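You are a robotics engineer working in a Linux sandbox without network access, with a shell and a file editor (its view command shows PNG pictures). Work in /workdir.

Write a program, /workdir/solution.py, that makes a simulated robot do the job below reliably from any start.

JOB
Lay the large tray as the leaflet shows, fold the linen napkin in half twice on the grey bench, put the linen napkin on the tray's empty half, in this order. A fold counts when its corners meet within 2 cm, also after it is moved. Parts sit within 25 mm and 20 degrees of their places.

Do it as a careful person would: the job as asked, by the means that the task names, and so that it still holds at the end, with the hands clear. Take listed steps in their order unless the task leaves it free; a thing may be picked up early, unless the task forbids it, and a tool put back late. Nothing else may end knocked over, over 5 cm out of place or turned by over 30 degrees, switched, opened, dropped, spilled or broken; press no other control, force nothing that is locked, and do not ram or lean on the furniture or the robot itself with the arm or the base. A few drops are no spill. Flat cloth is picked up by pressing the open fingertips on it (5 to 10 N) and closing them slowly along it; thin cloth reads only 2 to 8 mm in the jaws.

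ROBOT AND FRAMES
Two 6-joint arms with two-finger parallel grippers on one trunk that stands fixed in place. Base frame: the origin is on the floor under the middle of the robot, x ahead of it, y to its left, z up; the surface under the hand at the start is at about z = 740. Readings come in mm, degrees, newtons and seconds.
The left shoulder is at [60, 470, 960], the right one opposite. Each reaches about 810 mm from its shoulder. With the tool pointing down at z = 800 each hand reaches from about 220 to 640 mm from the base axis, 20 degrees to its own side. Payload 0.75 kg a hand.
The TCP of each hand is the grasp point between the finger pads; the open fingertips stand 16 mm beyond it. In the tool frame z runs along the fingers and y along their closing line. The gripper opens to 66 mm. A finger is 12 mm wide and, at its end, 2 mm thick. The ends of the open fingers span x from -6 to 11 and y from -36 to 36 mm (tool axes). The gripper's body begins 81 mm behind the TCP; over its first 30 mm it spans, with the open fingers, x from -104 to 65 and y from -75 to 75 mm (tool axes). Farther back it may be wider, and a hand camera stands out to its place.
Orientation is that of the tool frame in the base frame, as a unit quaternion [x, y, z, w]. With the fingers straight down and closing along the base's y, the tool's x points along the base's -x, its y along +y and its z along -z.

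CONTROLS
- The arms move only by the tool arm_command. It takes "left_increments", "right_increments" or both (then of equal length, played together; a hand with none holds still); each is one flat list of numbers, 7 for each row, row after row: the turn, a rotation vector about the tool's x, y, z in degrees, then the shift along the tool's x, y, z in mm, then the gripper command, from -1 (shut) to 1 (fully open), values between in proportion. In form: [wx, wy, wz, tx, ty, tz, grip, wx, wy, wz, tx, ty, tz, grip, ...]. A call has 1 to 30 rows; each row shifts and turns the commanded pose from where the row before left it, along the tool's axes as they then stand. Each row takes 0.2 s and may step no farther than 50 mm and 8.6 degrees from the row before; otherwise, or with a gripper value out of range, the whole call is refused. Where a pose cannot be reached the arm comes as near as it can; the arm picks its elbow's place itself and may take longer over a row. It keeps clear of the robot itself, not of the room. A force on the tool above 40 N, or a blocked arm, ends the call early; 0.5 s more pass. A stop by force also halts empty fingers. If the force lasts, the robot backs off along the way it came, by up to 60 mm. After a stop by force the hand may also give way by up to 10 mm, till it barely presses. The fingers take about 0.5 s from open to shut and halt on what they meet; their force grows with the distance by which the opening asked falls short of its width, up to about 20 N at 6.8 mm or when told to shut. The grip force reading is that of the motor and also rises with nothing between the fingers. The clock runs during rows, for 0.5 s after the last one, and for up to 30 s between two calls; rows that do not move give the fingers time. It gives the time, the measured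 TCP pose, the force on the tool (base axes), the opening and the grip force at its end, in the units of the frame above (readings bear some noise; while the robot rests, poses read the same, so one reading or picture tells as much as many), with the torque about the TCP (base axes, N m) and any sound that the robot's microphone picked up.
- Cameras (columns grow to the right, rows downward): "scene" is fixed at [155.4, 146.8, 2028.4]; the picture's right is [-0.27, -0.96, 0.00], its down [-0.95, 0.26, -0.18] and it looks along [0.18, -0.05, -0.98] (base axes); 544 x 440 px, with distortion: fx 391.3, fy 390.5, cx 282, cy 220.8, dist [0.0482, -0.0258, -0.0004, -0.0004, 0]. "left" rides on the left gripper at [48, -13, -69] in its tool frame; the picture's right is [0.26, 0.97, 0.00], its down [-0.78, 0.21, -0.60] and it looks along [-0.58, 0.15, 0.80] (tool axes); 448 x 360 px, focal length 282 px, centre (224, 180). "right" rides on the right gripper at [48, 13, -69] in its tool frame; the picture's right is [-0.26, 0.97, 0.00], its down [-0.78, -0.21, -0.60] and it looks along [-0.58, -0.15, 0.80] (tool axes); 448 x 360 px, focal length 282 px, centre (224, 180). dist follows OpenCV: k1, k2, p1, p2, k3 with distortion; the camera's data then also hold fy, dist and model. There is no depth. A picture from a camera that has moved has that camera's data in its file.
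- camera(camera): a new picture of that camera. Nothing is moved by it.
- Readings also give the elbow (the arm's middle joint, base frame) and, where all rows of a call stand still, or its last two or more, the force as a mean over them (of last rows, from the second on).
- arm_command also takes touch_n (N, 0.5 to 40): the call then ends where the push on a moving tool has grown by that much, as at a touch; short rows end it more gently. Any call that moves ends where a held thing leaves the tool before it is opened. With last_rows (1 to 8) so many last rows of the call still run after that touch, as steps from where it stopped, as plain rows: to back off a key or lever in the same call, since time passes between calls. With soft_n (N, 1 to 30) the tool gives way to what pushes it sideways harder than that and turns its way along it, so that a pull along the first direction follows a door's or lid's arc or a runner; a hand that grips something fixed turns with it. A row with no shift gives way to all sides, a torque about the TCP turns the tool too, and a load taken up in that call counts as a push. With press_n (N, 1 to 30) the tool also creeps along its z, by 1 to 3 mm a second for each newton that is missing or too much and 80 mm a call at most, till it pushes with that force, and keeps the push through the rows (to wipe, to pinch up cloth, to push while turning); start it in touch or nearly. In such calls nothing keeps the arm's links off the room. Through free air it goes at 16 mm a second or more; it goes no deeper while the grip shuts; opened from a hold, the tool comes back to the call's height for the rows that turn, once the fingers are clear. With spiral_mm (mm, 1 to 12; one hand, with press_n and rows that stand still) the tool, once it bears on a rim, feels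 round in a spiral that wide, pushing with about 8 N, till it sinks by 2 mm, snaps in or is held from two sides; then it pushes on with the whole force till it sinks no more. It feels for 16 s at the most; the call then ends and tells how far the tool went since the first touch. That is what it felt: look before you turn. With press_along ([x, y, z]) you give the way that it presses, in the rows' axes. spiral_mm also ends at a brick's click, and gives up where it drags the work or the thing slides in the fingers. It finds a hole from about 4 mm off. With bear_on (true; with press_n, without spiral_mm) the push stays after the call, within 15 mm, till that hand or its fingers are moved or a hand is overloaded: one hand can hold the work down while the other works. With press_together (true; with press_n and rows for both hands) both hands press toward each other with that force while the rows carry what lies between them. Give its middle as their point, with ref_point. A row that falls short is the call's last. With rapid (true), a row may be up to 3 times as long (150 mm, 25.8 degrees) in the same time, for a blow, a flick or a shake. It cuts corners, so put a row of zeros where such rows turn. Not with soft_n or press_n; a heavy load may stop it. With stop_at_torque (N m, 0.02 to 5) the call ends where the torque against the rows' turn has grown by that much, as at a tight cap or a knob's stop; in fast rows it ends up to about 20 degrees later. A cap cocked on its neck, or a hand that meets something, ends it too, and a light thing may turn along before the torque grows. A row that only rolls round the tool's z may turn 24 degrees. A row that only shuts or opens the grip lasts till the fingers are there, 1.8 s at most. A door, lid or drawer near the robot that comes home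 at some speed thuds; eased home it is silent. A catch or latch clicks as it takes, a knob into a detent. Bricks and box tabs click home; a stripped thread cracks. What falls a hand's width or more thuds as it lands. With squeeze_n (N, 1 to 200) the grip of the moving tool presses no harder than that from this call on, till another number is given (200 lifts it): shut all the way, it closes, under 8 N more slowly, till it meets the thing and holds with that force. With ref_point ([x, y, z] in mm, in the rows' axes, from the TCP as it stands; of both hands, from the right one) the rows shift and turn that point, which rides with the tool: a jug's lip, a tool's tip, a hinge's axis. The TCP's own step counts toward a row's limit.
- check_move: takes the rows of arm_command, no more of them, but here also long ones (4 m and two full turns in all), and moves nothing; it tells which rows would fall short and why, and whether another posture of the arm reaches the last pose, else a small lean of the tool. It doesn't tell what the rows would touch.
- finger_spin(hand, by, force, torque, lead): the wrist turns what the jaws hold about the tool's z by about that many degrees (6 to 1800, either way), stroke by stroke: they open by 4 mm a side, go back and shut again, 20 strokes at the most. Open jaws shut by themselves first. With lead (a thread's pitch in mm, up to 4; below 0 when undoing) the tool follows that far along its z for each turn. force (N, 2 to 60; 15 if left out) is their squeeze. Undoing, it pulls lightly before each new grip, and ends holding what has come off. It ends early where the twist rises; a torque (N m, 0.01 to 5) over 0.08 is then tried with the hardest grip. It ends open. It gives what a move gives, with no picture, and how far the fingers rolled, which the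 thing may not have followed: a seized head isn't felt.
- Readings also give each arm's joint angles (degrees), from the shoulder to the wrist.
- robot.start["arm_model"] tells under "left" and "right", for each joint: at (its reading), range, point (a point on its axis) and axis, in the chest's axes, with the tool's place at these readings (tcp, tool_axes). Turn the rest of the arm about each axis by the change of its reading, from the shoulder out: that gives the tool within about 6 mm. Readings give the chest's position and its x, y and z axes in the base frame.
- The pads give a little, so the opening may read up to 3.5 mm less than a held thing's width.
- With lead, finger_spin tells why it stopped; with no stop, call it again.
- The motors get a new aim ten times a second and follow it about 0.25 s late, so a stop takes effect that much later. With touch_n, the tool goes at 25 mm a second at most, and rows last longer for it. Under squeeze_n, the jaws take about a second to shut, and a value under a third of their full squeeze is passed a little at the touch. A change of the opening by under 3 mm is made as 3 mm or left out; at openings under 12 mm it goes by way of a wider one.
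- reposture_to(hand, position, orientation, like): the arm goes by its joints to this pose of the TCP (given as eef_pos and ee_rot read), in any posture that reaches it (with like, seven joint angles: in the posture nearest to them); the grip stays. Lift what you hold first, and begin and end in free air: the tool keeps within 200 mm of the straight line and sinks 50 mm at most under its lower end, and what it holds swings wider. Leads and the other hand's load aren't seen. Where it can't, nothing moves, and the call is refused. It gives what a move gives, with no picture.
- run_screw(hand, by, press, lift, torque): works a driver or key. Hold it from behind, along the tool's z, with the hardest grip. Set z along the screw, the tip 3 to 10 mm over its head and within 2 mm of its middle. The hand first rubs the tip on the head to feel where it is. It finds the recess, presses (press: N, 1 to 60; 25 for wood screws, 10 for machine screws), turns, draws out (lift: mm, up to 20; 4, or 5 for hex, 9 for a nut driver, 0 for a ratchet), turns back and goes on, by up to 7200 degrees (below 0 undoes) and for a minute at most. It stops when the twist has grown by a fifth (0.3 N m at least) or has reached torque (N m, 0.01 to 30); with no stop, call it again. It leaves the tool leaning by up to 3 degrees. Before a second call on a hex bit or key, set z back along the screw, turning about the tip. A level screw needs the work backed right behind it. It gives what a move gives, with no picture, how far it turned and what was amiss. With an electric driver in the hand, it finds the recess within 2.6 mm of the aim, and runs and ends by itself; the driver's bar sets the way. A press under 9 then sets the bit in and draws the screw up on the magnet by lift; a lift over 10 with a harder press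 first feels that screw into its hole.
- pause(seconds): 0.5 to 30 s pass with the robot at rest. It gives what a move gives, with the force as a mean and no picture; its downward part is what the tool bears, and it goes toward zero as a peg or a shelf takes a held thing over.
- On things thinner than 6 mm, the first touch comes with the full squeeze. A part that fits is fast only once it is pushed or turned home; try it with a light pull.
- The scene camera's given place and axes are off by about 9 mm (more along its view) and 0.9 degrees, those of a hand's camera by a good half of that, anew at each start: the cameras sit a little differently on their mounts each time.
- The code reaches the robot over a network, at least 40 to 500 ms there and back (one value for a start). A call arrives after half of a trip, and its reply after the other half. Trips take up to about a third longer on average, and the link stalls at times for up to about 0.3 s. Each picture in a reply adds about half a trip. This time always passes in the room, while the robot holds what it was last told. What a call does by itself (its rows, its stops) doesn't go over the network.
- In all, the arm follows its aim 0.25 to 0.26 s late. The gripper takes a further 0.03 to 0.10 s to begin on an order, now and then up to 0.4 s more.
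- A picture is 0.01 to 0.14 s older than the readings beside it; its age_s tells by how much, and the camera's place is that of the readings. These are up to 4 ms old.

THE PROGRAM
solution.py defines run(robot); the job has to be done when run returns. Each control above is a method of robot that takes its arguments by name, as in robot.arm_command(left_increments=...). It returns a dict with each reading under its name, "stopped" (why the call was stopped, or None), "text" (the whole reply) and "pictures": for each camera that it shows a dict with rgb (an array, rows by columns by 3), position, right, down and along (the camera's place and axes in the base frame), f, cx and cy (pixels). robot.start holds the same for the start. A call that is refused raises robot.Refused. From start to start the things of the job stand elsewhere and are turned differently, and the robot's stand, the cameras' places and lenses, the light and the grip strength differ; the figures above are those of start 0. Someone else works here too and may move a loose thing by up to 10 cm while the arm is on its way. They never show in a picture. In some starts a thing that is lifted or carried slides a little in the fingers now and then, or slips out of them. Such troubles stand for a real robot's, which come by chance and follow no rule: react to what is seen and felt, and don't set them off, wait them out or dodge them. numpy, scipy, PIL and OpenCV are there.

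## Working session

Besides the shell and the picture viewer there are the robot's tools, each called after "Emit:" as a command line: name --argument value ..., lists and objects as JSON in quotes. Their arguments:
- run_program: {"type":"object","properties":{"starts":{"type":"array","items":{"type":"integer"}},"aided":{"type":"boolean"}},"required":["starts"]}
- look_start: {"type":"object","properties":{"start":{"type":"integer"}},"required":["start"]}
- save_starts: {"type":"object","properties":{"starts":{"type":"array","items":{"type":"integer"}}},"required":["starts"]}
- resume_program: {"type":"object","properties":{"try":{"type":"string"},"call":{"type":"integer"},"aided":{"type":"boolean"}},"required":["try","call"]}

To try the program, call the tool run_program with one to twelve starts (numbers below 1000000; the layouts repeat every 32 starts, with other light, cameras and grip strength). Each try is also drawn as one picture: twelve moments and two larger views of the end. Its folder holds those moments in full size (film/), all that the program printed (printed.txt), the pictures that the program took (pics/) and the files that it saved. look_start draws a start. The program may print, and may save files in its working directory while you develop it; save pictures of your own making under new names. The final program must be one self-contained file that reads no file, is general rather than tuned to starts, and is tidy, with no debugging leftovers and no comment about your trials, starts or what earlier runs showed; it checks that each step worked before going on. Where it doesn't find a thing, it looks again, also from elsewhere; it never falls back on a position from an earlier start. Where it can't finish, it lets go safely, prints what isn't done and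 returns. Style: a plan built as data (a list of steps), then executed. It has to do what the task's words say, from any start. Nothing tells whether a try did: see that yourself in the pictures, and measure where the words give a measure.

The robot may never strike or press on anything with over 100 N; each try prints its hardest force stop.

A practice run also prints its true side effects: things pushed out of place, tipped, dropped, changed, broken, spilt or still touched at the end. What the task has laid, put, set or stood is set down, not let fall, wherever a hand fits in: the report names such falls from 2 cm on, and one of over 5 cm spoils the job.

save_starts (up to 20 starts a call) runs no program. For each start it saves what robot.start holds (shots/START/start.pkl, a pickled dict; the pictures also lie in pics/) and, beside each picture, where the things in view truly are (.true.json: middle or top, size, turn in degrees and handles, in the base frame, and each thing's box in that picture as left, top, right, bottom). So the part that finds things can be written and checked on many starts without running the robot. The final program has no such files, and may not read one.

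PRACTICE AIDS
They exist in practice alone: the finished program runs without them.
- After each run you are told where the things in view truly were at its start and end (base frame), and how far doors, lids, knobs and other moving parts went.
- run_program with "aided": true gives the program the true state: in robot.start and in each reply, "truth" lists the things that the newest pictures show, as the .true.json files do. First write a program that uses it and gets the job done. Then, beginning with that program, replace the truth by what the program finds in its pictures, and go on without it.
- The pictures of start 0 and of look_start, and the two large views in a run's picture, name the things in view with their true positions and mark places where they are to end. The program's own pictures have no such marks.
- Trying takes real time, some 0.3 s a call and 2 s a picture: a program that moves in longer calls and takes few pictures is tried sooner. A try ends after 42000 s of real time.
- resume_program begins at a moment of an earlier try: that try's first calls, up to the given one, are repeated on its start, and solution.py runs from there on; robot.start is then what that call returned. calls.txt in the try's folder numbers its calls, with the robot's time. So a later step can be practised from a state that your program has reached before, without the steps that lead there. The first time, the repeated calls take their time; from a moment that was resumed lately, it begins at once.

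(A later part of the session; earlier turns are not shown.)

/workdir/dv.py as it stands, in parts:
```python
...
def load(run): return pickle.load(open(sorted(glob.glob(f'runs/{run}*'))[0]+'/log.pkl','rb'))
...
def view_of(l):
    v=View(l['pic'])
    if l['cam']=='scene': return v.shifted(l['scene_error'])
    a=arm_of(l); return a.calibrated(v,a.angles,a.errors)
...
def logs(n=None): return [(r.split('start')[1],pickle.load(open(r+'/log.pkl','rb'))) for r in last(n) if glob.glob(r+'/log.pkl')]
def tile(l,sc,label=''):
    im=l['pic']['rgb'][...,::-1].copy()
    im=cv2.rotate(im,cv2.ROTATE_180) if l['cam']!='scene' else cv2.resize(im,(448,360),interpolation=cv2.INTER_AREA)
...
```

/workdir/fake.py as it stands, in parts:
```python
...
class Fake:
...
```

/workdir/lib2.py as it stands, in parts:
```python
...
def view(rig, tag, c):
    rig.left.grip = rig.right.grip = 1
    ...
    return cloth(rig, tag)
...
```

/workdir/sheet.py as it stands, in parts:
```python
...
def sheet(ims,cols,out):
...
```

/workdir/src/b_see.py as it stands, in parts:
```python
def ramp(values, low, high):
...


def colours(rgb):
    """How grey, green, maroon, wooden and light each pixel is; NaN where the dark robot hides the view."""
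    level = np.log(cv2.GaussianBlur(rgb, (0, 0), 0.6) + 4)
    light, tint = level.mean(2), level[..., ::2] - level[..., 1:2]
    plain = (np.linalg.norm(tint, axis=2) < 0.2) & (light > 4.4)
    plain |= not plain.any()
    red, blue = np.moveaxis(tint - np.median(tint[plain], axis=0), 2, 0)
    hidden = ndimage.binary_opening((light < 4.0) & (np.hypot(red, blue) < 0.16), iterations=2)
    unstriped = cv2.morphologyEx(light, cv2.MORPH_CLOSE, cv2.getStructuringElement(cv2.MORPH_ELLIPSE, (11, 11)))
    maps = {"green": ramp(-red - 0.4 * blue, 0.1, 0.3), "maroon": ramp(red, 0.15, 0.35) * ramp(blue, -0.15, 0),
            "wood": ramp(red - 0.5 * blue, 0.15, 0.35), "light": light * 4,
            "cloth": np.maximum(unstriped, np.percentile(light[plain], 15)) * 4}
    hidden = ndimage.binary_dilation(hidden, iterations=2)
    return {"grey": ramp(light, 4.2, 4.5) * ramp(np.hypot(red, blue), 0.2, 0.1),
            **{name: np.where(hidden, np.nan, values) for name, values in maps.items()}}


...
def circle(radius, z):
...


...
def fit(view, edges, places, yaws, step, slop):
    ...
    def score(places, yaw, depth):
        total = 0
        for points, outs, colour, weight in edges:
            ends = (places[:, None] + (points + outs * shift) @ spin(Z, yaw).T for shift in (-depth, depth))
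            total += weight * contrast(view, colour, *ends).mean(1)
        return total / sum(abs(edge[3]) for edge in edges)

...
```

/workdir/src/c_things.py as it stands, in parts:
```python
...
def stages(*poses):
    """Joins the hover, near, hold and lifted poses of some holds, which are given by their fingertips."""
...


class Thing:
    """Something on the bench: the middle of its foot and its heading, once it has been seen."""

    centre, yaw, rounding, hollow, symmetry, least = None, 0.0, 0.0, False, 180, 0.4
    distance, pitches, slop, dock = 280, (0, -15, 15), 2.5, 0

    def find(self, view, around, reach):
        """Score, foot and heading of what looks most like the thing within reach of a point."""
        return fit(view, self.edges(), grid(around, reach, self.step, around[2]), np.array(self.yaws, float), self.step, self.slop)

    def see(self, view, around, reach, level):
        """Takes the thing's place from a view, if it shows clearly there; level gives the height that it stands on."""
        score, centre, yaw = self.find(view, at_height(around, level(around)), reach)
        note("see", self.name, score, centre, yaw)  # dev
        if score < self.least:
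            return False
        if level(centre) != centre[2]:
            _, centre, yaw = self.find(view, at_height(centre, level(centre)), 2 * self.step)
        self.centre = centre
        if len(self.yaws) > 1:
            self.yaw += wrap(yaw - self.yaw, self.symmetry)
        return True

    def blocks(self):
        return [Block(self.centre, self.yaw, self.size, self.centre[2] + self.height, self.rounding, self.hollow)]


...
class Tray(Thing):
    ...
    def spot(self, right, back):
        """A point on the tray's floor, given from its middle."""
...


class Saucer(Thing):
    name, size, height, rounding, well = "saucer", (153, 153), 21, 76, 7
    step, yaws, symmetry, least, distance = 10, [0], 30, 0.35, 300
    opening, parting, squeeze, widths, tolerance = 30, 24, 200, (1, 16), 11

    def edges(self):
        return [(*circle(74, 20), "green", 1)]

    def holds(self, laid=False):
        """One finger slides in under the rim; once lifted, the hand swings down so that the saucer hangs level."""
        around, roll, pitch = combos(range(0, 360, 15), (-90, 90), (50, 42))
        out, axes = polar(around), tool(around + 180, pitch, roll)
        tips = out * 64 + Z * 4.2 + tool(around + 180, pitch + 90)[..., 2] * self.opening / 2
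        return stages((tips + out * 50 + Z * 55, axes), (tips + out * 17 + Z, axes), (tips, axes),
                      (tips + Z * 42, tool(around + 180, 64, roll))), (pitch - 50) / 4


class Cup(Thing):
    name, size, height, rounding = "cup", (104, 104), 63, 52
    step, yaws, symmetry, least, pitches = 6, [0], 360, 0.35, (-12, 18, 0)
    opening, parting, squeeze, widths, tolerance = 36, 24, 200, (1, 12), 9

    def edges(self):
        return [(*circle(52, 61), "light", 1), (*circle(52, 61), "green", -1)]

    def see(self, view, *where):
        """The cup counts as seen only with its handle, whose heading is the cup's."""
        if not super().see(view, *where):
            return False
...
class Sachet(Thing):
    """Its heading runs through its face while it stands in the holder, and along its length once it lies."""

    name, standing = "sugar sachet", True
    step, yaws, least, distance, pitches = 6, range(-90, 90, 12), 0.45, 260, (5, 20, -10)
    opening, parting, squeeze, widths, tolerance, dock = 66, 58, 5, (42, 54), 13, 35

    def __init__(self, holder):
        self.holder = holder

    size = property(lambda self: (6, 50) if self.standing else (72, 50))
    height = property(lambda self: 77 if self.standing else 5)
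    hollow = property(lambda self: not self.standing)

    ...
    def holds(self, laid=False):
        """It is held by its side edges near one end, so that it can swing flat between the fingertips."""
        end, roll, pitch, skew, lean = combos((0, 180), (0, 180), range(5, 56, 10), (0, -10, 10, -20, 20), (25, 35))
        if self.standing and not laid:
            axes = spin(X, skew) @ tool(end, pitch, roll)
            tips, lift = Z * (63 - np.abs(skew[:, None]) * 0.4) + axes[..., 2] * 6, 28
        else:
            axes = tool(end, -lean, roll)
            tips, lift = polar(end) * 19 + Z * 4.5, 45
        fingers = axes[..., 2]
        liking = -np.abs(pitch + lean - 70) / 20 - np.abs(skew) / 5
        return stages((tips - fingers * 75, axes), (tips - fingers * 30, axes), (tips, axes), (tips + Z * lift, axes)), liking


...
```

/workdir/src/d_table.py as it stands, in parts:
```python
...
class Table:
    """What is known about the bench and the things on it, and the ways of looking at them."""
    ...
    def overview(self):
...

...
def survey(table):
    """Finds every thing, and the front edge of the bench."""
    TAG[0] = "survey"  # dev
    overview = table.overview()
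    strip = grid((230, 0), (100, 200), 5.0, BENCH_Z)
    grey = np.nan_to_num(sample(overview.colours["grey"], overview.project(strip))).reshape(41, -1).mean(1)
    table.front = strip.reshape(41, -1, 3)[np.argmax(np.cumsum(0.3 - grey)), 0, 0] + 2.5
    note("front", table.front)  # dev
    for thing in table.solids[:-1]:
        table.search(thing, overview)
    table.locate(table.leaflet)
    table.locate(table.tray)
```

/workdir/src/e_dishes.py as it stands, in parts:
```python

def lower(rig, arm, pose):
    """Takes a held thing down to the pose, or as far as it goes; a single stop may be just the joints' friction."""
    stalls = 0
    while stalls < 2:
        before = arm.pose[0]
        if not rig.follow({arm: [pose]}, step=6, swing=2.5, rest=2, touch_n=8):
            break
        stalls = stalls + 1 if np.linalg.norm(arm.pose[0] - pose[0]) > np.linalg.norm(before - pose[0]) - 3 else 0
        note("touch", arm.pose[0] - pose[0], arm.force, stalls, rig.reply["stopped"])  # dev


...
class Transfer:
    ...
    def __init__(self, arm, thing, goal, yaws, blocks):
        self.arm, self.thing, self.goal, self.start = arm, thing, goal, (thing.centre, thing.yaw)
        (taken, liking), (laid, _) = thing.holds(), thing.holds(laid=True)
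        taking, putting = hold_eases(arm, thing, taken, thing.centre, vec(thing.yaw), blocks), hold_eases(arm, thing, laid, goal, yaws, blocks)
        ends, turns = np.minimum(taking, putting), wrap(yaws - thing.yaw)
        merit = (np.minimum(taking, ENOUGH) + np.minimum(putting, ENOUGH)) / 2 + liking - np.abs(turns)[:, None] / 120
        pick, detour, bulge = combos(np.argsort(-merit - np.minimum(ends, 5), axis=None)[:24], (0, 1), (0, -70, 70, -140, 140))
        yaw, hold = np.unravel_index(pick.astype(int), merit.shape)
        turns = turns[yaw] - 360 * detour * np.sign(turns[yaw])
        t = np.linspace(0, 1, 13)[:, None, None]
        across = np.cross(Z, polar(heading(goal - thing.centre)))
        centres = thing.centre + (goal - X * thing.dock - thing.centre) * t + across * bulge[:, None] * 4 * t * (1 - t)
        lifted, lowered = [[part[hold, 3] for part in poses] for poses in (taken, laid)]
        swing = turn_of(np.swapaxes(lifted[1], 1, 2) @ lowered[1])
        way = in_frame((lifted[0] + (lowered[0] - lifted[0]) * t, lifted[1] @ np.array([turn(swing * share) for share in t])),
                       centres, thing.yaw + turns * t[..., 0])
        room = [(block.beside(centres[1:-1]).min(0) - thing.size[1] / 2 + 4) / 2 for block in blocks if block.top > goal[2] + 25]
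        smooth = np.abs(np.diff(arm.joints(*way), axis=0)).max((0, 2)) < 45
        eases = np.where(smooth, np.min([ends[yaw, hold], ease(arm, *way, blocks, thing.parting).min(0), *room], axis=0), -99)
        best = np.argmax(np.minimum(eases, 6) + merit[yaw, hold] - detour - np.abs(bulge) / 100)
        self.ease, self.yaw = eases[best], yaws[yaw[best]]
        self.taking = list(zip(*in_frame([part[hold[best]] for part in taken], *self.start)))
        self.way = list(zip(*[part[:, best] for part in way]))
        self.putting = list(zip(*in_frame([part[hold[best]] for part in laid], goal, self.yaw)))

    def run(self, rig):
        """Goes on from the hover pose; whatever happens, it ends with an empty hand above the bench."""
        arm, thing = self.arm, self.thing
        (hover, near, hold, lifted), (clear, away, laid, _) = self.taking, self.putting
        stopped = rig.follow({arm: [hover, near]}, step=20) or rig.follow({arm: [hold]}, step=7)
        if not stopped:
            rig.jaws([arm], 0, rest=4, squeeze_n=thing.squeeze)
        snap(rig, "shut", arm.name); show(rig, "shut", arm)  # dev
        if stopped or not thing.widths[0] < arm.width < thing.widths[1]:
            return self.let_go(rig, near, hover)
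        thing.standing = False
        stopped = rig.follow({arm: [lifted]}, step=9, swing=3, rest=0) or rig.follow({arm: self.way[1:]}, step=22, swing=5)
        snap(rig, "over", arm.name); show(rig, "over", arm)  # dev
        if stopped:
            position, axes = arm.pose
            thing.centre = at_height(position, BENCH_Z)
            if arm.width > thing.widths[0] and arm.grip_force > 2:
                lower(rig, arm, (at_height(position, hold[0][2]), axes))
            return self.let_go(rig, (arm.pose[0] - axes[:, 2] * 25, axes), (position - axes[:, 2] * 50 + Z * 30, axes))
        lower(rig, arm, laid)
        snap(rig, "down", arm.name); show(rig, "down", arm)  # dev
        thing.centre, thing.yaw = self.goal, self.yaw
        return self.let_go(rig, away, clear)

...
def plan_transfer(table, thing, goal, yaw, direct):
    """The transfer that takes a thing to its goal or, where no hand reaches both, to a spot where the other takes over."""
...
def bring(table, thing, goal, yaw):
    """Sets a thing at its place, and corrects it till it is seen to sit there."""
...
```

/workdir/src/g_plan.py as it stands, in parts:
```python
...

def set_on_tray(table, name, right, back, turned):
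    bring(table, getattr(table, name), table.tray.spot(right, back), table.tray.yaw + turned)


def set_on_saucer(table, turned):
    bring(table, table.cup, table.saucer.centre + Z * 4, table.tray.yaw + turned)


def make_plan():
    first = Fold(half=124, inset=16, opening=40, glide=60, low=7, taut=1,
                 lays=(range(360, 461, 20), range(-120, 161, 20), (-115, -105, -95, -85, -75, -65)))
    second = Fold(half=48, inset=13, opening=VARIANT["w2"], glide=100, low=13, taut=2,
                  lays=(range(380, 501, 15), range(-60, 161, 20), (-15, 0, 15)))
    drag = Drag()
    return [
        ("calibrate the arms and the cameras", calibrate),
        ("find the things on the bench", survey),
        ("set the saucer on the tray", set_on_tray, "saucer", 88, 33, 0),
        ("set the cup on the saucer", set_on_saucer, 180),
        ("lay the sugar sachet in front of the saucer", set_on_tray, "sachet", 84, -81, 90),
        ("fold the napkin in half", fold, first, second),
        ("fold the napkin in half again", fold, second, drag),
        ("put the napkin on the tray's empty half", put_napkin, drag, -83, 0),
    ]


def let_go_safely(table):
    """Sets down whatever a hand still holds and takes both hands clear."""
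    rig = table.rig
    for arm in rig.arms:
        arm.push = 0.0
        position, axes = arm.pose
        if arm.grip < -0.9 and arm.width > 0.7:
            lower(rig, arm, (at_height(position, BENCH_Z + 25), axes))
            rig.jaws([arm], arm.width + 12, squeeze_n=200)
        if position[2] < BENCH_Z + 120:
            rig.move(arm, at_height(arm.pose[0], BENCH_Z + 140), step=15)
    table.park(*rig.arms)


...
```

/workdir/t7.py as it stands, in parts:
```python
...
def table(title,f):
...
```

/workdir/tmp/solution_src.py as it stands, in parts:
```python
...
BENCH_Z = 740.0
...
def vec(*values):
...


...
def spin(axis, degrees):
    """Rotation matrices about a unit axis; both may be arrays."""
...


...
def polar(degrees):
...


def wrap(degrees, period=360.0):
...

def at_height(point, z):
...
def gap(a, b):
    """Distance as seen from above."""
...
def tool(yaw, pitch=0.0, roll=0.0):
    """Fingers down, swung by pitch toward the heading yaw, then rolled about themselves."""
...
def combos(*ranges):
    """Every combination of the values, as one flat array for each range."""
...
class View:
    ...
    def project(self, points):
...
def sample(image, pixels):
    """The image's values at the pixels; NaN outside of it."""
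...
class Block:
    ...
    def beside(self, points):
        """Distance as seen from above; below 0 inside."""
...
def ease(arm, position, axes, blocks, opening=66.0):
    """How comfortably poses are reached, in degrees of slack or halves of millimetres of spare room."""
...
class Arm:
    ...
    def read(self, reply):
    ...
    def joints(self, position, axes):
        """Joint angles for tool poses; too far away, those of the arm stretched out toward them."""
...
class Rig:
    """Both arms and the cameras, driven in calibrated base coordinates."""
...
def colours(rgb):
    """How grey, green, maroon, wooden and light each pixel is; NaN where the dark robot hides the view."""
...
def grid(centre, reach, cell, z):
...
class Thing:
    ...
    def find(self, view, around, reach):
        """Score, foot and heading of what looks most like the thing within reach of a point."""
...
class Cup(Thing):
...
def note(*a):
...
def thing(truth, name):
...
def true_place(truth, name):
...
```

View /workdir/tmp/a.png

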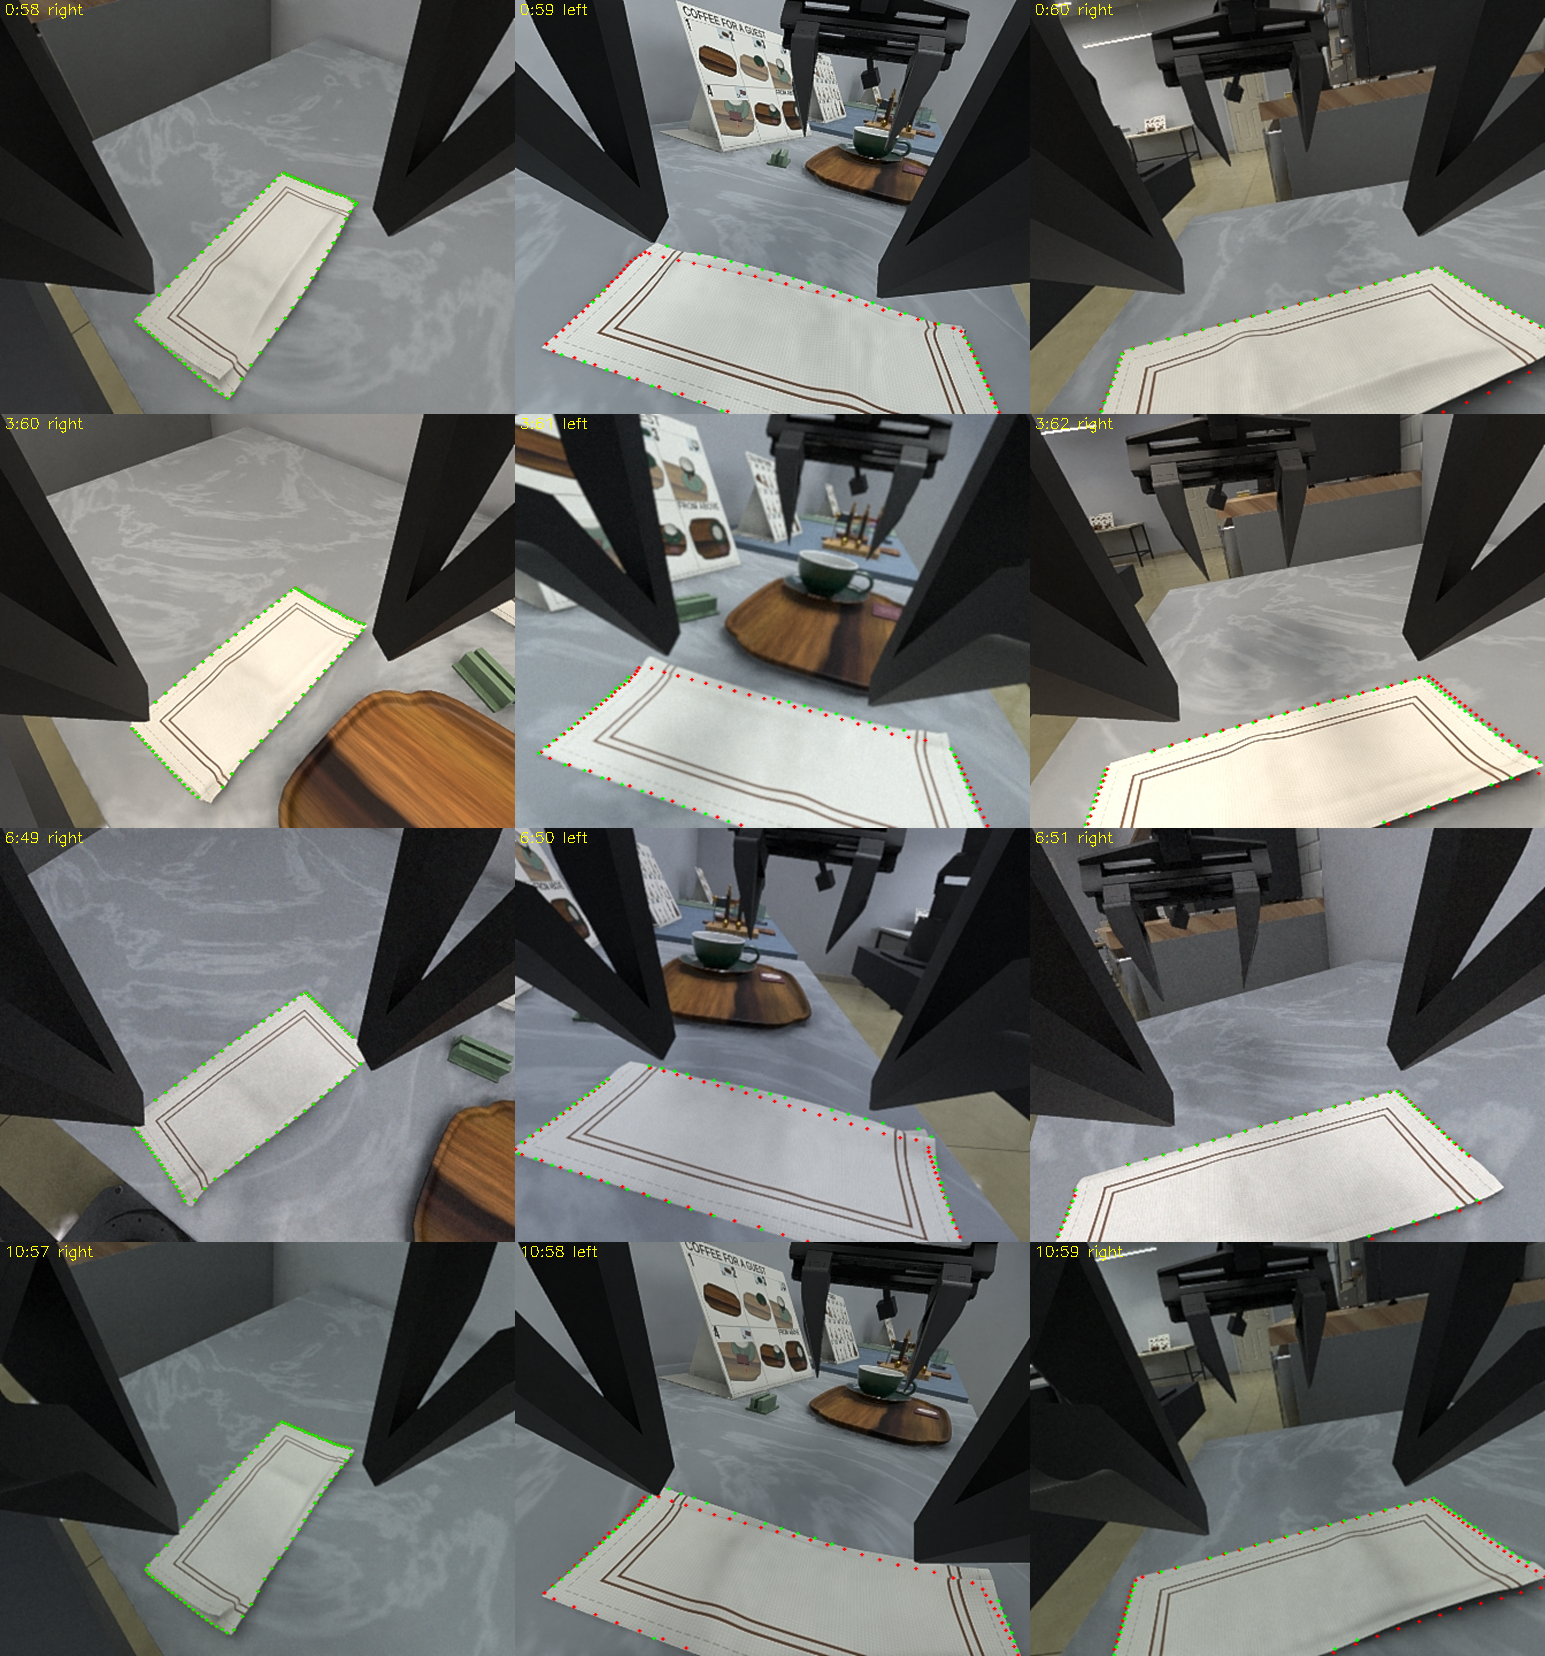

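```bash
cd /workdir && cat > t23.py <<'E'
from dv import *
ims=[]
for s,L in logs(sys.argv[1]):
    idx=[i for i,l in enumerate(L) if l['tag'].startswith('drawn')]
    if not idx or s not in sys.argv[2].split(','): continue
    i=idx[0]
    tr=[thing(l['truth'],'large wooden tray') for l in L if thing(l['truth'],'large wooden tray')][-1]; goal=A(tr['centre'][:2])+[0,83]
    for k in (i-3,i-1,i,i+1):
        t=thing(L[k]['truth'],'linen napkin')
        if t:
            c=A(t['own_corners']); d=np.linalg.norm(c[:,None]-c,axis=2).max()
            print(s,L[k]['tag'][:6],round(d),t['top_z'],t['lies_open'],(A(t['centre'][:2])-goal).round(),(c[:,:2]-goal).round().astype(int).tolist() if k>=i else '')
        ims.append(tile(L[k],0.8,f'{s}:{k}'))
sheet(ims,4,'tmp/a.png')
E
python3 t23.py 029 2,3,6,10
```

```text
2 locate 21 757.0 0.21 [-96. 299.] 
2 pinch 21 760.0 0.18 [-85. 291.] 
2 drawn 29 772.0 0.18 [-16. -15.] [[29, 63], [1, 66], [5, 72], [16, 67]]
2 locate 26 768.0 0.19 [-16. -18.] [[26, 62], [0, 62], [3, 71], [13, 65]]
3 locate 24 760.0 0.21 [-48. 206.] 
3 pinch 27 761.0 0.19 [-35. 200.] 
3 drawn 24 768.0 0.19 [ -7. -29.] [[46, 41], [26, 54], [27, 55], [33, 42]]
3 locate 23 763.0 0.2 [ -7. -30.] [[46, 41], [29, 52], [28, 55], [34, 42]]
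6 locate 32 759.0 0.21 [-69. 339.] 
6 pinch 33 758.0 0.2 [-52. 335.] 
6 drawn 33 775.0 0.19 [ -1. -22.] [[40, 48], [54, 49], [71, 37], [40, 44]]
6 locate 32 768.0 0.2 [ -3. -36.] [[27, 40], [40, 44], [59, 36], [29, 36]]
10 locate 15 766.0 0.2 [-53. 263.] 
10 pinch 16 771.0 0.17 [-39. 265.] 
10 drawn 30 775.0 0.17 [-16. -18.] [[40, 51], [12, 62], [17, 61], [25, 54]]
10 locate 26 776.0 0.18 [-20. -33.] [[25, 46], [-1, 50], [3, 52], [10, 45]]
```

View /workdir/tmp/a.png

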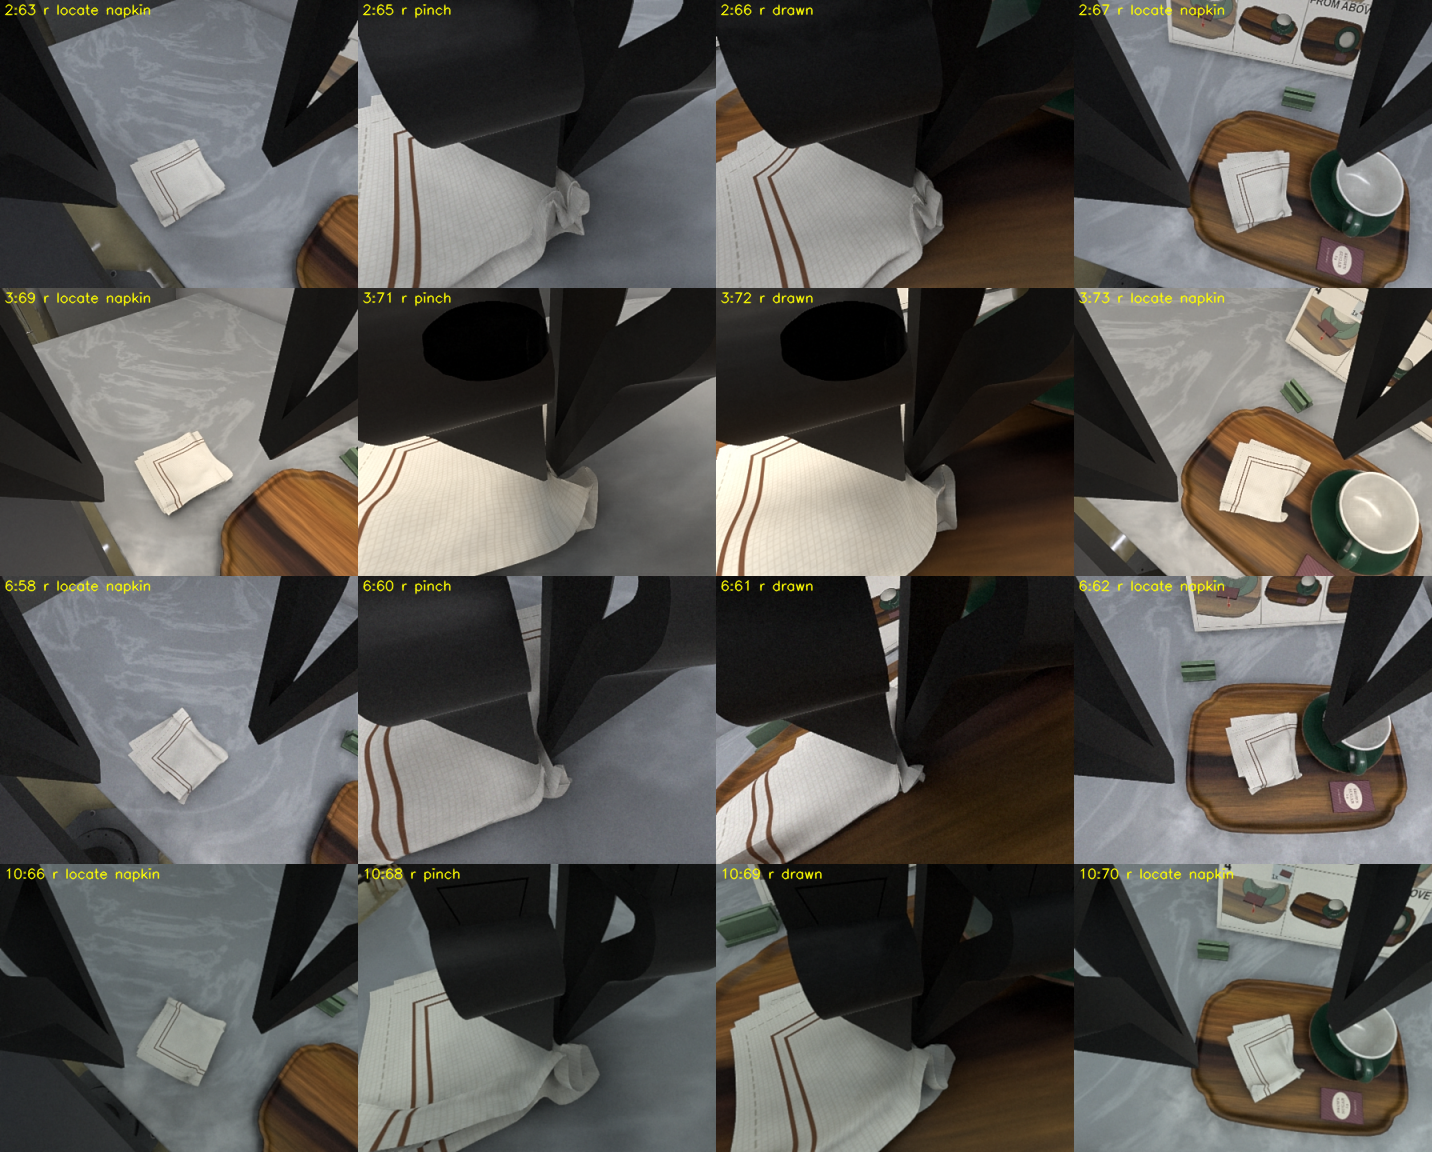

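```bash
cd /workdir
cp -r src src_029
python3 - <<'E'
from dv import *
for s,L in logs('029'):
    l=[l for l in L if l['tag']=='survey'][0]; v=view_of(l)
    tr=thing(l['truth'],'large wooden tray')
    strip = grid((230, 0), (100, 200), 5.0, BENCH_Z)
    rgb=sample(v.rgb,v.project(strip)).reshape(41,-1,3)
    li=np.log(np.nanmedian(rgb.mean(2),1)); g=np.nan_to_num(sample(v.colours['grey'],v.project(strip))).reshape(41,-1).mean(1)
    print(s,round(tr['centre'][0]-190),' '.join(f'{x:.1f}' for x in li[::2]),'|',''.join(str(min(9,int(x*10))) for x in g))
E
```

```text
0 200 4.2 4.2 4.2 4.2 4.2 4.2 4.7 5.0 5.0 5.0 5.0 5.0 5.0 5.1 5.3 5.1 5.1 5.3 5.3 5.3 5.3 | 22222222220299999999999999999999999999999
1 250 4.2 4.2 4.2 4.2 4.2 4.2 4.2 4.1 4.2 4.2 4.2 4.4 5.0 5.0 4.9 4.9 4.9 4.9 5.0 5.3 5.1 | 11111111111100000000007999999999999999999
2 250 4.4 4.4 4.4 4.4 4.4 4.4 4.3 4.4 4.4 4.3 4.4 5.0 5.1 5.1 5.1 5.1 5.1 5.1 5.3 5.4 5.3 | 66666666666651000000039999999999999999998Traceback (most recent call last):
  File "<stdin>", line 8, in <module>
TypeError: 'NoneType' object is not subscriptable
```

```bash
cd /workdir && python3 - <<'E'
import re
p='src/b_see.py'; s=open(p).read()
s=s.replace('''    """How grey, green, maroon, wooden and light each pixel is; NaN where the dark robot hides the view."""''','''    """How green, maroon, wooden, light and like a bright line each pixel is; NaN where the dark robot hides the view."""''')
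s=s.replace('''    unstriped = cv2.morphologyEx(light, cv2.MORPH_CLOSE, cv2.getStructuringElement(cv2.MORPH_ELLIPSE, (11, 11)))
''','''    disc = cv2.getStructuringElement(cv2.MORPH_ELLIPSE, (11, 11))
    unstriped, lines = cv2.morphologyEx(light, cv2.MORPH_CLOSE, disc), cv2.morphologyEx(light, cv2.MORPH_TOPHAT, disc)
''')
s=s.replace('''"wood": ramp(red - 0.5 * blue, 0.15, 0.35), "light": light * 4,''','''"wood": ramp(red - 0.5 * blue, 0.15, 0.35), "light": light * 4, "line": ramp(lines, 0.02, 0.1),''')
s=s.replace('''    return {"grey": ramp(light, 4.2, 4.5) * ramp(np.hypot(red, blue), 0.2, 0.1),
            **{name: np.where(hidden, np.nan, values) for name, values in maps.items()}}''','''    return {name: np.where(hidden, np.nan, values) for name, values in maps.items()}''')
s=s.replace('''            ends = (places[:, None] + (points + outs * shift) @ spin(Z, yaw).T for shift in (-depth, depth))''','''            shifts = (0, -depth - 6) if colour == "line" else (-depth, depth)
            ends = (places[:, None] + (points + outs * shift) @ spin(Z, yaw).T for shift in shifts)''')
open(p,'w').write(s)
p='src/d_table.py'; s=open(p).read()
a=s.index('    strip = grid((230'); b=s.index('    note("front"')
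s=s[:a]+'''    strip = grid((250, 0), (80, 200), 5.0, BENCH_Z).reshape(33, -1, 3)
    light = np.percentile(np.nan_to_num(sample(overview.colours["light"], overview.project(strip))), 35, axis=1)
    table.front = max(strip[np.argmax(np.cumsum(np.sign(np.median(light[-8:]) - 1.2 - light))), 0, 0] + 2.5, 190)
'''+s[b:]
open(p,'w').write(s)
E
cat > t24.py <<'E'
from dv import *
import itertools
for s,L in logs('029'):
    l=[l for l in L if l['tag']=='survey'][0]; overview=view_of(l)
    tr=[thing(l['truth'],'large wooden tray') for l in L if thing(l['truth'],'large wooden tray')][0]
    strip = grid((250, 0), (80, 200), 5.0, BENCH_Z).reshape(33, -1, 3)
    light = np.percentile(np.nan_to_num(sample(overview.colours["light"], overview.project(strip))), 35, axis=1)
    print(s,round(tr['centre'][0]-190),strip[np.argmax(np.cumsum(np.sign(np.median(light[-8:]) - 1.2 - light))), 0, 0] + 2.5,end=' | ')
print()
V={'old':lambda s:[(*circle(52, 61), "light", 1), (*circle(52, 61), "green", -1)],
 'l2':lambda s:[(*circle(52, 61), "light", 1), (*circle(52, 61), "green", -1),(*circle(50, 62.5), "line", 2)],
 'l3':lambda s:[(*circle(52, 61), "light", 1), (*circle(52, 61), "green", -1),(*circle(50, 62.5), "line", 4)],
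 'line':lambda s:[(*circle(50, 62.5), "line", 1)]}
res={k:[] for k in V}
for s,L in logs('029'):
    for i,l in enumerate(L):
        if not (l['tag'] in('locate cup','hover cup','survey')): continue
        p=true_place(l['truth'],'cup')
        if not p: continue
        v=view_of(l); px=v.project(p[0]+Z*62)
        if not (30<px[0]<v.rgb.shape[1]-30 and 30<px[1]<v.rgb.shape[0]-30): continue
        nap=[thing(k['truth'],'linen napkin') for k in L[:i+1] if thing(k['truth'],'linen napkin')][-1]
        on='S' if p[0][2]>745 else 'N' if gap(p[0],A(nap['centre']))<150 else 'B'
        for k,e in V.items():
            Cup.edges=e; c=Cup()
            around,reach=(at_height(Table.MIDDLE,p[0][2]),Table.REACH) if l['cam']=='scene' else (p[0]+vec(20,-30,0),130)
            sc,ce,_=c.find(v,around,reach)
            res[k].append((l['cam'][0].replace('l','h').replace('r','h')+l['tag'][0]+on,sc,gap(ce,p[0])))
for k,r in res.items():
    print(k)
    for g in sorted(set(x[0] for x in r)):
        x=[y for y in r if y[0]==g]
        print('  ',g,'ok',np.sort([round(y[1]*100) for y in x if y[2]<12]).tolist(),'wrong',np.sort([round(y[1]*100) for y in x if y[2]>=12]).tolist())
E
time python3 t24.py
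```

```text
0 200 192.5 | 1 250 242.5 | 2 250 242.5 | 3 200 172.5 | 4 250 242.5 | 5 200 197.5 | 6 250 242.5 | 7 250 237.5 | 8 250 242.5 | 9 250 247.5 | 10 200 202.5 | 11 200 192.5 | 
old
   hhB ok [8, 19, 21, 22, 22, 22, 24, 26, 26, 27, 29, 31, 34, 34, 38, 40, 40, 42] wrong [8, 12]
   hhN ok [] wrong [8, 9]
   hhS ok [39, 41] wrong []
   hlB ok [25, 36, 41, 49, 49, 51, 53, 53, 53, 53, 54, 54, 54, 55, 55, 56, 56, 57, 57, 59, 59, 60] wrong []
   hlN ok [34, 44, 45] wrong [9, 10, 11, 12, 13, 13, 15, 15, 16, 16, 17, 17, 18, 18, 19]
   hlS ok [38, 52, 74, 78, 79, 80, 80, 80, 80, 84, 84, 87] wrong []
   slN ok [] wrong [28, 32, 33]
   ssB ok [51, 52, 52, 52, 52, 52, 53, 53, 53, 53, 53, 54] wrong []
l2
   hhB ok [28, 30, 30, 31, 33, 37, 38, 38, 39, 39, 41, 45, 47, 49, 54, 55, 56, 57, 60, 60] wrong []
   hhN ok [34, 36] wrong []
   hhS ok [48, 59] wrong []
   hlB ok [54, 59, 61, 68, 73, 74, 74, 74, 74, 75, 75, 75, 76, 76, 76, 76, 77, 77, 77, 77, 78, 78] wrong []
   hlN ok [46, 46, 49, 51, 51, 52, 53, 54, 56, 57, 57, 60, 63, 63, 68, 68] wrong [12, 20]
   hlS ok [57, 76, 86, 86, 86, 89, 89, 90, 90, 92, 92, 93] wrong []
   slN ok [41, 49] wrong [22]
   ssB ok [45, 46, 49, 51, 54, 54, 54, 55, 57, 58, 59, 68] wrong []
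l3
   hhB ok [31, 33, 35, 36, 38, 42, 43, 43, 44, 45, 49, 50, 53, 60, 61, 62, 63, 64, 67, 67] wrong []
   hhN ok [41, 42] wrong []
   hhS ok [51, 67] wrong []
   hlB ok [60, 70, 72, 73, 80, 80, 81, 81, 81, 82, 83, 83, 83, 83, 84, 84, 84, 84, 84, 85, 85, 85] wrong []
   hlN ok [53, 56, 58, 59, 60, 61, 63, 63, 64, 66, 67, 67, 69, 72, 73, 74, 76, 76] wrong []
   hlS ok [68, 83, 89, 89, 92, 93, 93, 93, 93, 94, 94, 96] wrong []
   slN ok [52, 59] wrong [23]
   ssB ok [43, 44, 48, 51, 55, 55, 55, 56, 58, 59, 61, 72] wrong []
line
   hhB ok [36, 40, 42, 42, 50, 53, 53, 53, 55, 59, 64, 73, 74, 79, 80, 80, 82, 85, 86] wrong [22]
   hhN ok [54, 56] wrong []
   hhS ok [55, 81] wrong []
   hlB ok [72, 87, 91, 93, 94, 94, 95, 96, 97, 97, 98, 98, 99, 99, 100, 100, 100, 100, 100, 100, 100, 100] wrong []
   hlN ok [71, 77, 78, 79, 79, 83, 83, 84, 85, 89, 91, 91, 93, 94, 95, 95, 98] wrong [35]
   hlS ok [86, 94, 94, 99, 99, 99, 100, 100, 100, 100, 100, 100] wrong []
   slN ok [72, 77] wrong [41]
   ssB ok [51, 57, 57, 58, 63, 64, 82] wrong [32, 35, 40, 44, 53]
real	0m36.646s
user	0m33.204s
sys	0m3.628s
```

```bash
cd /workdir && python3 - <<'E'
p='src/c_things.py'; s=open(p).read()
s=s.replace('''return [(*circle(52, 61), "light", 1), (*circle(52, 61), "green", -1)]''','''return [(*circle(50, 62.5), "line", 4), (*circle(52, 61), "light", 1), (*circle(52, 61), "green", -1)]''')
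s=s.replace("step, yaws, symmetry, least, pitches = 6, [0], 360, 0.35, (-12, 18, 0)","step, yaws, symmetry, least, pitches = 6, [0], 360, 0.38, (-12, 18, 0)")
s=s.replace('''    distance, pitches, slop, dock = 280, (0, -15, 15), 2.5, 0
''','''    distance, pitches, slop, dock, touch = 280, (0, -15, 15), 2.5, 0, 24
''')
s=s.replace("opening, parting, squeeze, widths, tolerance = 30, 24, 200, (1, 16), 11","opening, parting, squeeze, widths, tolerance, girth = 30, 24, 200, (1, 16), 11, 76")
s=s.replace("opening, parting, squeeze, widths, tolerance = 36, 24, 200, (1, 12), 9","opening, parting, squeeze, widths, tolerance, girth, touch = 36, 24, 200, (1, 12), 9, 56, 8")
s=s.replace("opening, parting, squeeze, widths, tolerance, dock = 66, 58, 5, (42, 54), 13, 35","opening, parting, squeeze, widths, tolerance, girth, dock = 66, 58, 5, (42, 54), 13, 44, 35")
s=s.replace('''        tips = out * 64 + Z * 4.2 + tool(around + 180, pitch + 90)[..., 2] * self.opening / 2
        return stages((tips + out * 50 + Z * 55, axes), (tips + out * 17 + Z, axes), (tips, axes),''','''        tips = out * 64 + Z * 5.2 + tool(around + 180, pitch + 90)[..., 2] * self.opening / 2
        return stages((tips + out * 50 + Z * 55, axes), (tips + out * 17 + Z * (11 if laid else 3), axes), (tips, axes),''')
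s=s.replace("axes[..., 2] * 6, 28","axes[..., 2] * 6, 42")
s=s.replace("tips, lift = polar(end) * 19 + Z * 4.5, 45","tips, lift = polar(end) * 20 + Z * 4.5, 50")
open(p,'w').write(s)
p='src/e_dishes.py'; s=open(p).read()
s=s.replace("def lower(rig, arm, pose):","def lower(rig, arm, pose, touch):").replace("rest=2, touch_n=8)","rest=2, touch_n=touch)")
s=s.replace("lower(rig, arm, (at_height(position, hold[0][2]), axes))","lower(rig, arm, (at_height(position, hold[0][2]), axes), thing.touch)").replace("lower(rig, arm, laid)","lower(rig, arm, laid, thing.touch)")
a=s.index("        room = [(block"); b=s.index("        self.ease, self.yaw")
s=s[:a]+'''        passed = [block for block in blocks if block.top > BENCH_Z + 20 and block.beside(np.array([thing.centre, goal])).min() > 0]
        room = [(block.beside(centres[1:-1]).min(0) - thing.girth + 4) / 2 for block in passed]
        passing = np.min([ease(arm, *way, blocks, thing.parting).min(0), *room], axis=0)
        smooth = np.abs(np.diff(arm.joints(*way), axis=0)).max((0, 2)) < 45
        eases = np.where(smooth, np.minimum(ends[yaw, hold], passing), -99)
        best = np.argmax(np.minimum(eases, 6) + np.minimum(passing, 12) / 2 + merit[yaw, hold] - detour - np.abs(bulge) / 100)
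        note("passing", passing[best], ends[yaw, hold][best], bulge[best], detour[best])  # dev
'''+s[b:]
s=s.replace("combos(np.argsort(-merit - np.minimum(ends, 5), axis=None)[:24], (0, 1), (0, -70, 70, -140, 140))","combos(np.argsort(-merit - np.minimum(ends, 5), axis=None)[:24], (0, 1), range(-150, 151, 50))")
open(p,'w').write(s)
p='src/g_plan.py'; s=open(p).read()
s=s.replace("lower(rig, arm, (at_height(position, BENCH_Z + 25), axes))","lower(rig, arm, (at_height(position, BENCH_Z + 25), axes), 8)")
s=s.replace('''def set_on_tray(table, name, right, back, turned):
    bring(table, getattr(table, name), table.tray.spot(right, back), table.tray.yaw + turned)
''','''def set_saucer(table, right, back):
    bring(table, table.saucer, table.tray.spot(right, back), 0)
''')
s=s.replace('''def set_on_saucer(table, turned):
    bring(table, table.cup, table.saucer.centre + Z * 4, table.tray.yaw + turned)
''','''def set_cup(table, turned):
    bring(table, table.cup, table.saucer.centre + Z * 4, table.tray.yaw + turned)


def lay_sachet(table, right, back, turned):
    """The sachet goes a little farther forward where the saucer would leave no room for a finger."""
    goal, backward = table.tray.spot(right, back), polar(table.tray.yaw)
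    goal -= backward * np.clip(117 - (table.saucer.centre - goal) @ backward, 0, 10)
    bring(table, table.sachet, goal, table.tray.yaw + turned)
''')
s=s.replace('set_on_tray, "saucer", 88, 33, 0)','set_saucer, 88, 39)').replace("set_on_saucer, 180)","set_cup, 180)").replace('set_on_tray, "sachet", 84, -81, 90)','lay_sachet, 86, -79, 90)')
open(p,'w').write(s)
E
cat > t25.py <<'E'
# Monte Carlo of the sachet plan with placement noise
from dv import *
import fake,os
rng=np.random.default_rng(0)
for n in range(16):
    st=pickle.load(open(f'shots/{n}/start.pkl','rb'))
    class R: start=st
    T=fake.Fake(n,globals()).start['truth']
    out=[]
    for k in range(4):
        t=Table(Rig(R)); b=thing(T,'grey bench')['top']
        t.tray.centre=A([b[0]-170,b[1]-265,740.]); t.front=t.tray.centre[0]-190
        p=true_place(T,'leaflet') or (A([780,b[1]-250,740.]),0.); t.leaflet.centre,t.leaflet.yaw=p[0],wrap(p[1],180)
        p=true_place(T,'sugar sachet'); t.sachet.centre,t.sachet.yaw=p[0],wrap(p[1],180); t.holder.centre,t.holder.yaw=t.sachet.centre,t.sachet.yaw
        t.napkin.centre=true_place(T,'napkin')[0]
        t.saucer.centre=t.tray.spot(88,39)+polar(rng.uniform(0,360))*10*(k>0)
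        t.cup.centre=t.saucer.centre+Z*7+polar(rng.uniform(0,360))*6*(k>0); t.cup.yaw=180+rng.uniform(-10,10)*(k>0)
        goal=t.tray.spot(86,-79); goal-=X*np.clip(117-(t.saucer.centre-goal)@X,0,10)
        NOTES.clear()
        try: tr=plan_transfer(t,t.sachet,goal,90,True); out.append(NOTES[0][8:]+('' if tr.goal is goal else ' RELAY'))
        except Trouble: out.append('X '+NOTES[0][8:])
    print(n,t.sachet.centre[:2]-t.tray.centre[:2],round(t.sachet.yaw),' | '.join(out))
E
time python3 t25.py
```

```text
0 [176. 112.] 12 11.38 4.13 -100.0 0.0 | 10.87 5.8 -50.0 0.0 | 8.28 4.36 -50.0 0.0 | 11.38 6.05 -50.0 0.0
1 [195.  58.] -5 14.29 4.13 -100.0 0.0 | 11.44 4.9 -150.0 0.0 | 5.73 4.36 -100.0 0.0 | 16.72 4.36 -100.0 0.0
2 [189.  48.] 6 14.12 4.13 -100.0 0.0 | 19.93 6.05 -100.0 0.0 | 14.35 2.97 -150.0 1.0 | 13.0 4.36 -100.0 0.0
3 [182. 106.] -23 9.81 4.13 -100.0 0.0 | 9.37 4.36 -150.0 0.0 | 8.35 2.35 -150.0 0.0 | 9.81 5.7 -50.0 0.0
4 [209. 119.] -2 16.02 4.13 -100.0 0.0 | 13.75 4.36 -150.0 0.0 | 12.83 4.36 -150.0 0.0 | 15.89 4.1 -100.0 1.0
5 [190. 252.] 24 11.38 4.13 -50.0 0.0 | 8.12 4.36 -50.0 0.0 | 11.38 4.36 -100.0 0.0 | 11.38 4.36 -50.0 0.0
6 [185. 189.] 14 11.8 4.13 -50.0 0.0 | 16.34 3.23 -100.0 0.0 | 15.83 6.09 -50.0 0.0 | 16.34 4.21 -100.0 0.0
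7 [189. 161.] 10 16.02 4.13 -100.0 0.0 | 15.14 6.04 -50.0 0.0 | 15.15 6.02 -50.0 0.0 | 14.83 5.33 -50.0 0.0
8 [184. 154.] -16 16.02 4.13 -100.0 0.0 | 17.53 5.63 -100.0 1.0 | 13.9 5.18 -50.0 1.0 | 17.85 4.16 -100.0 0.0
9 [189.  93.] 15 16.01 4.13 -100.0 0.0 | 10.85 6.31 -100.0 0.0 | 18.57 4.36 -100.0 0.0 | 11.44 6.29 -100.0 0.0
10 [192. 185.] 2 11.05 4.13 -50.0 0.0 | 7.88 2.55 -100.0 0.0 | 11.38 4.36 -100.0 0.0 | 11.31 3.63 -150.0 0.0
11 [176. 147.] -4 10.43 4.13 -50.0 0.0 | 7.63 3.08 -50.0 0.0 | 11.38 5.76 -50.0 0.0 | 8.35 4.36 -50.0 0.0
12 [192. 128.] 9 14.77 4.13 -100.0 0.0 | 11.76 4.56 -50.0 0.0 | 13.75 5.58 -150.0 0.0 | 14.77 4.36 -100.0 0.0
13 [212. 171.] -13 16.02 4.13 -100.0 0.0 | 11.44 6.32 -150.0 0.0 | 17.24 4.08 -100.0 0.0 | 13.75 4.36 -150.0 0.0
14 [189.  55.] 19 11.38 4.13 -100.0 0.0 | 10.9 6.11 -100.0 0.0 | 11.38 5.57 -100.0 0.0 | 11.38 6.1 -100.0 0.0
15 [181. 199.] 3 12.23 4.13 -50.0 0.0 | 12.83 4.36 -50.0 0.0 | 13.39 4.36 -100.0 0.0 | 12.34 4.34 -50.0 0.0
real	0m13.866s
user	0m12.590s
sys	0m1.444s
```

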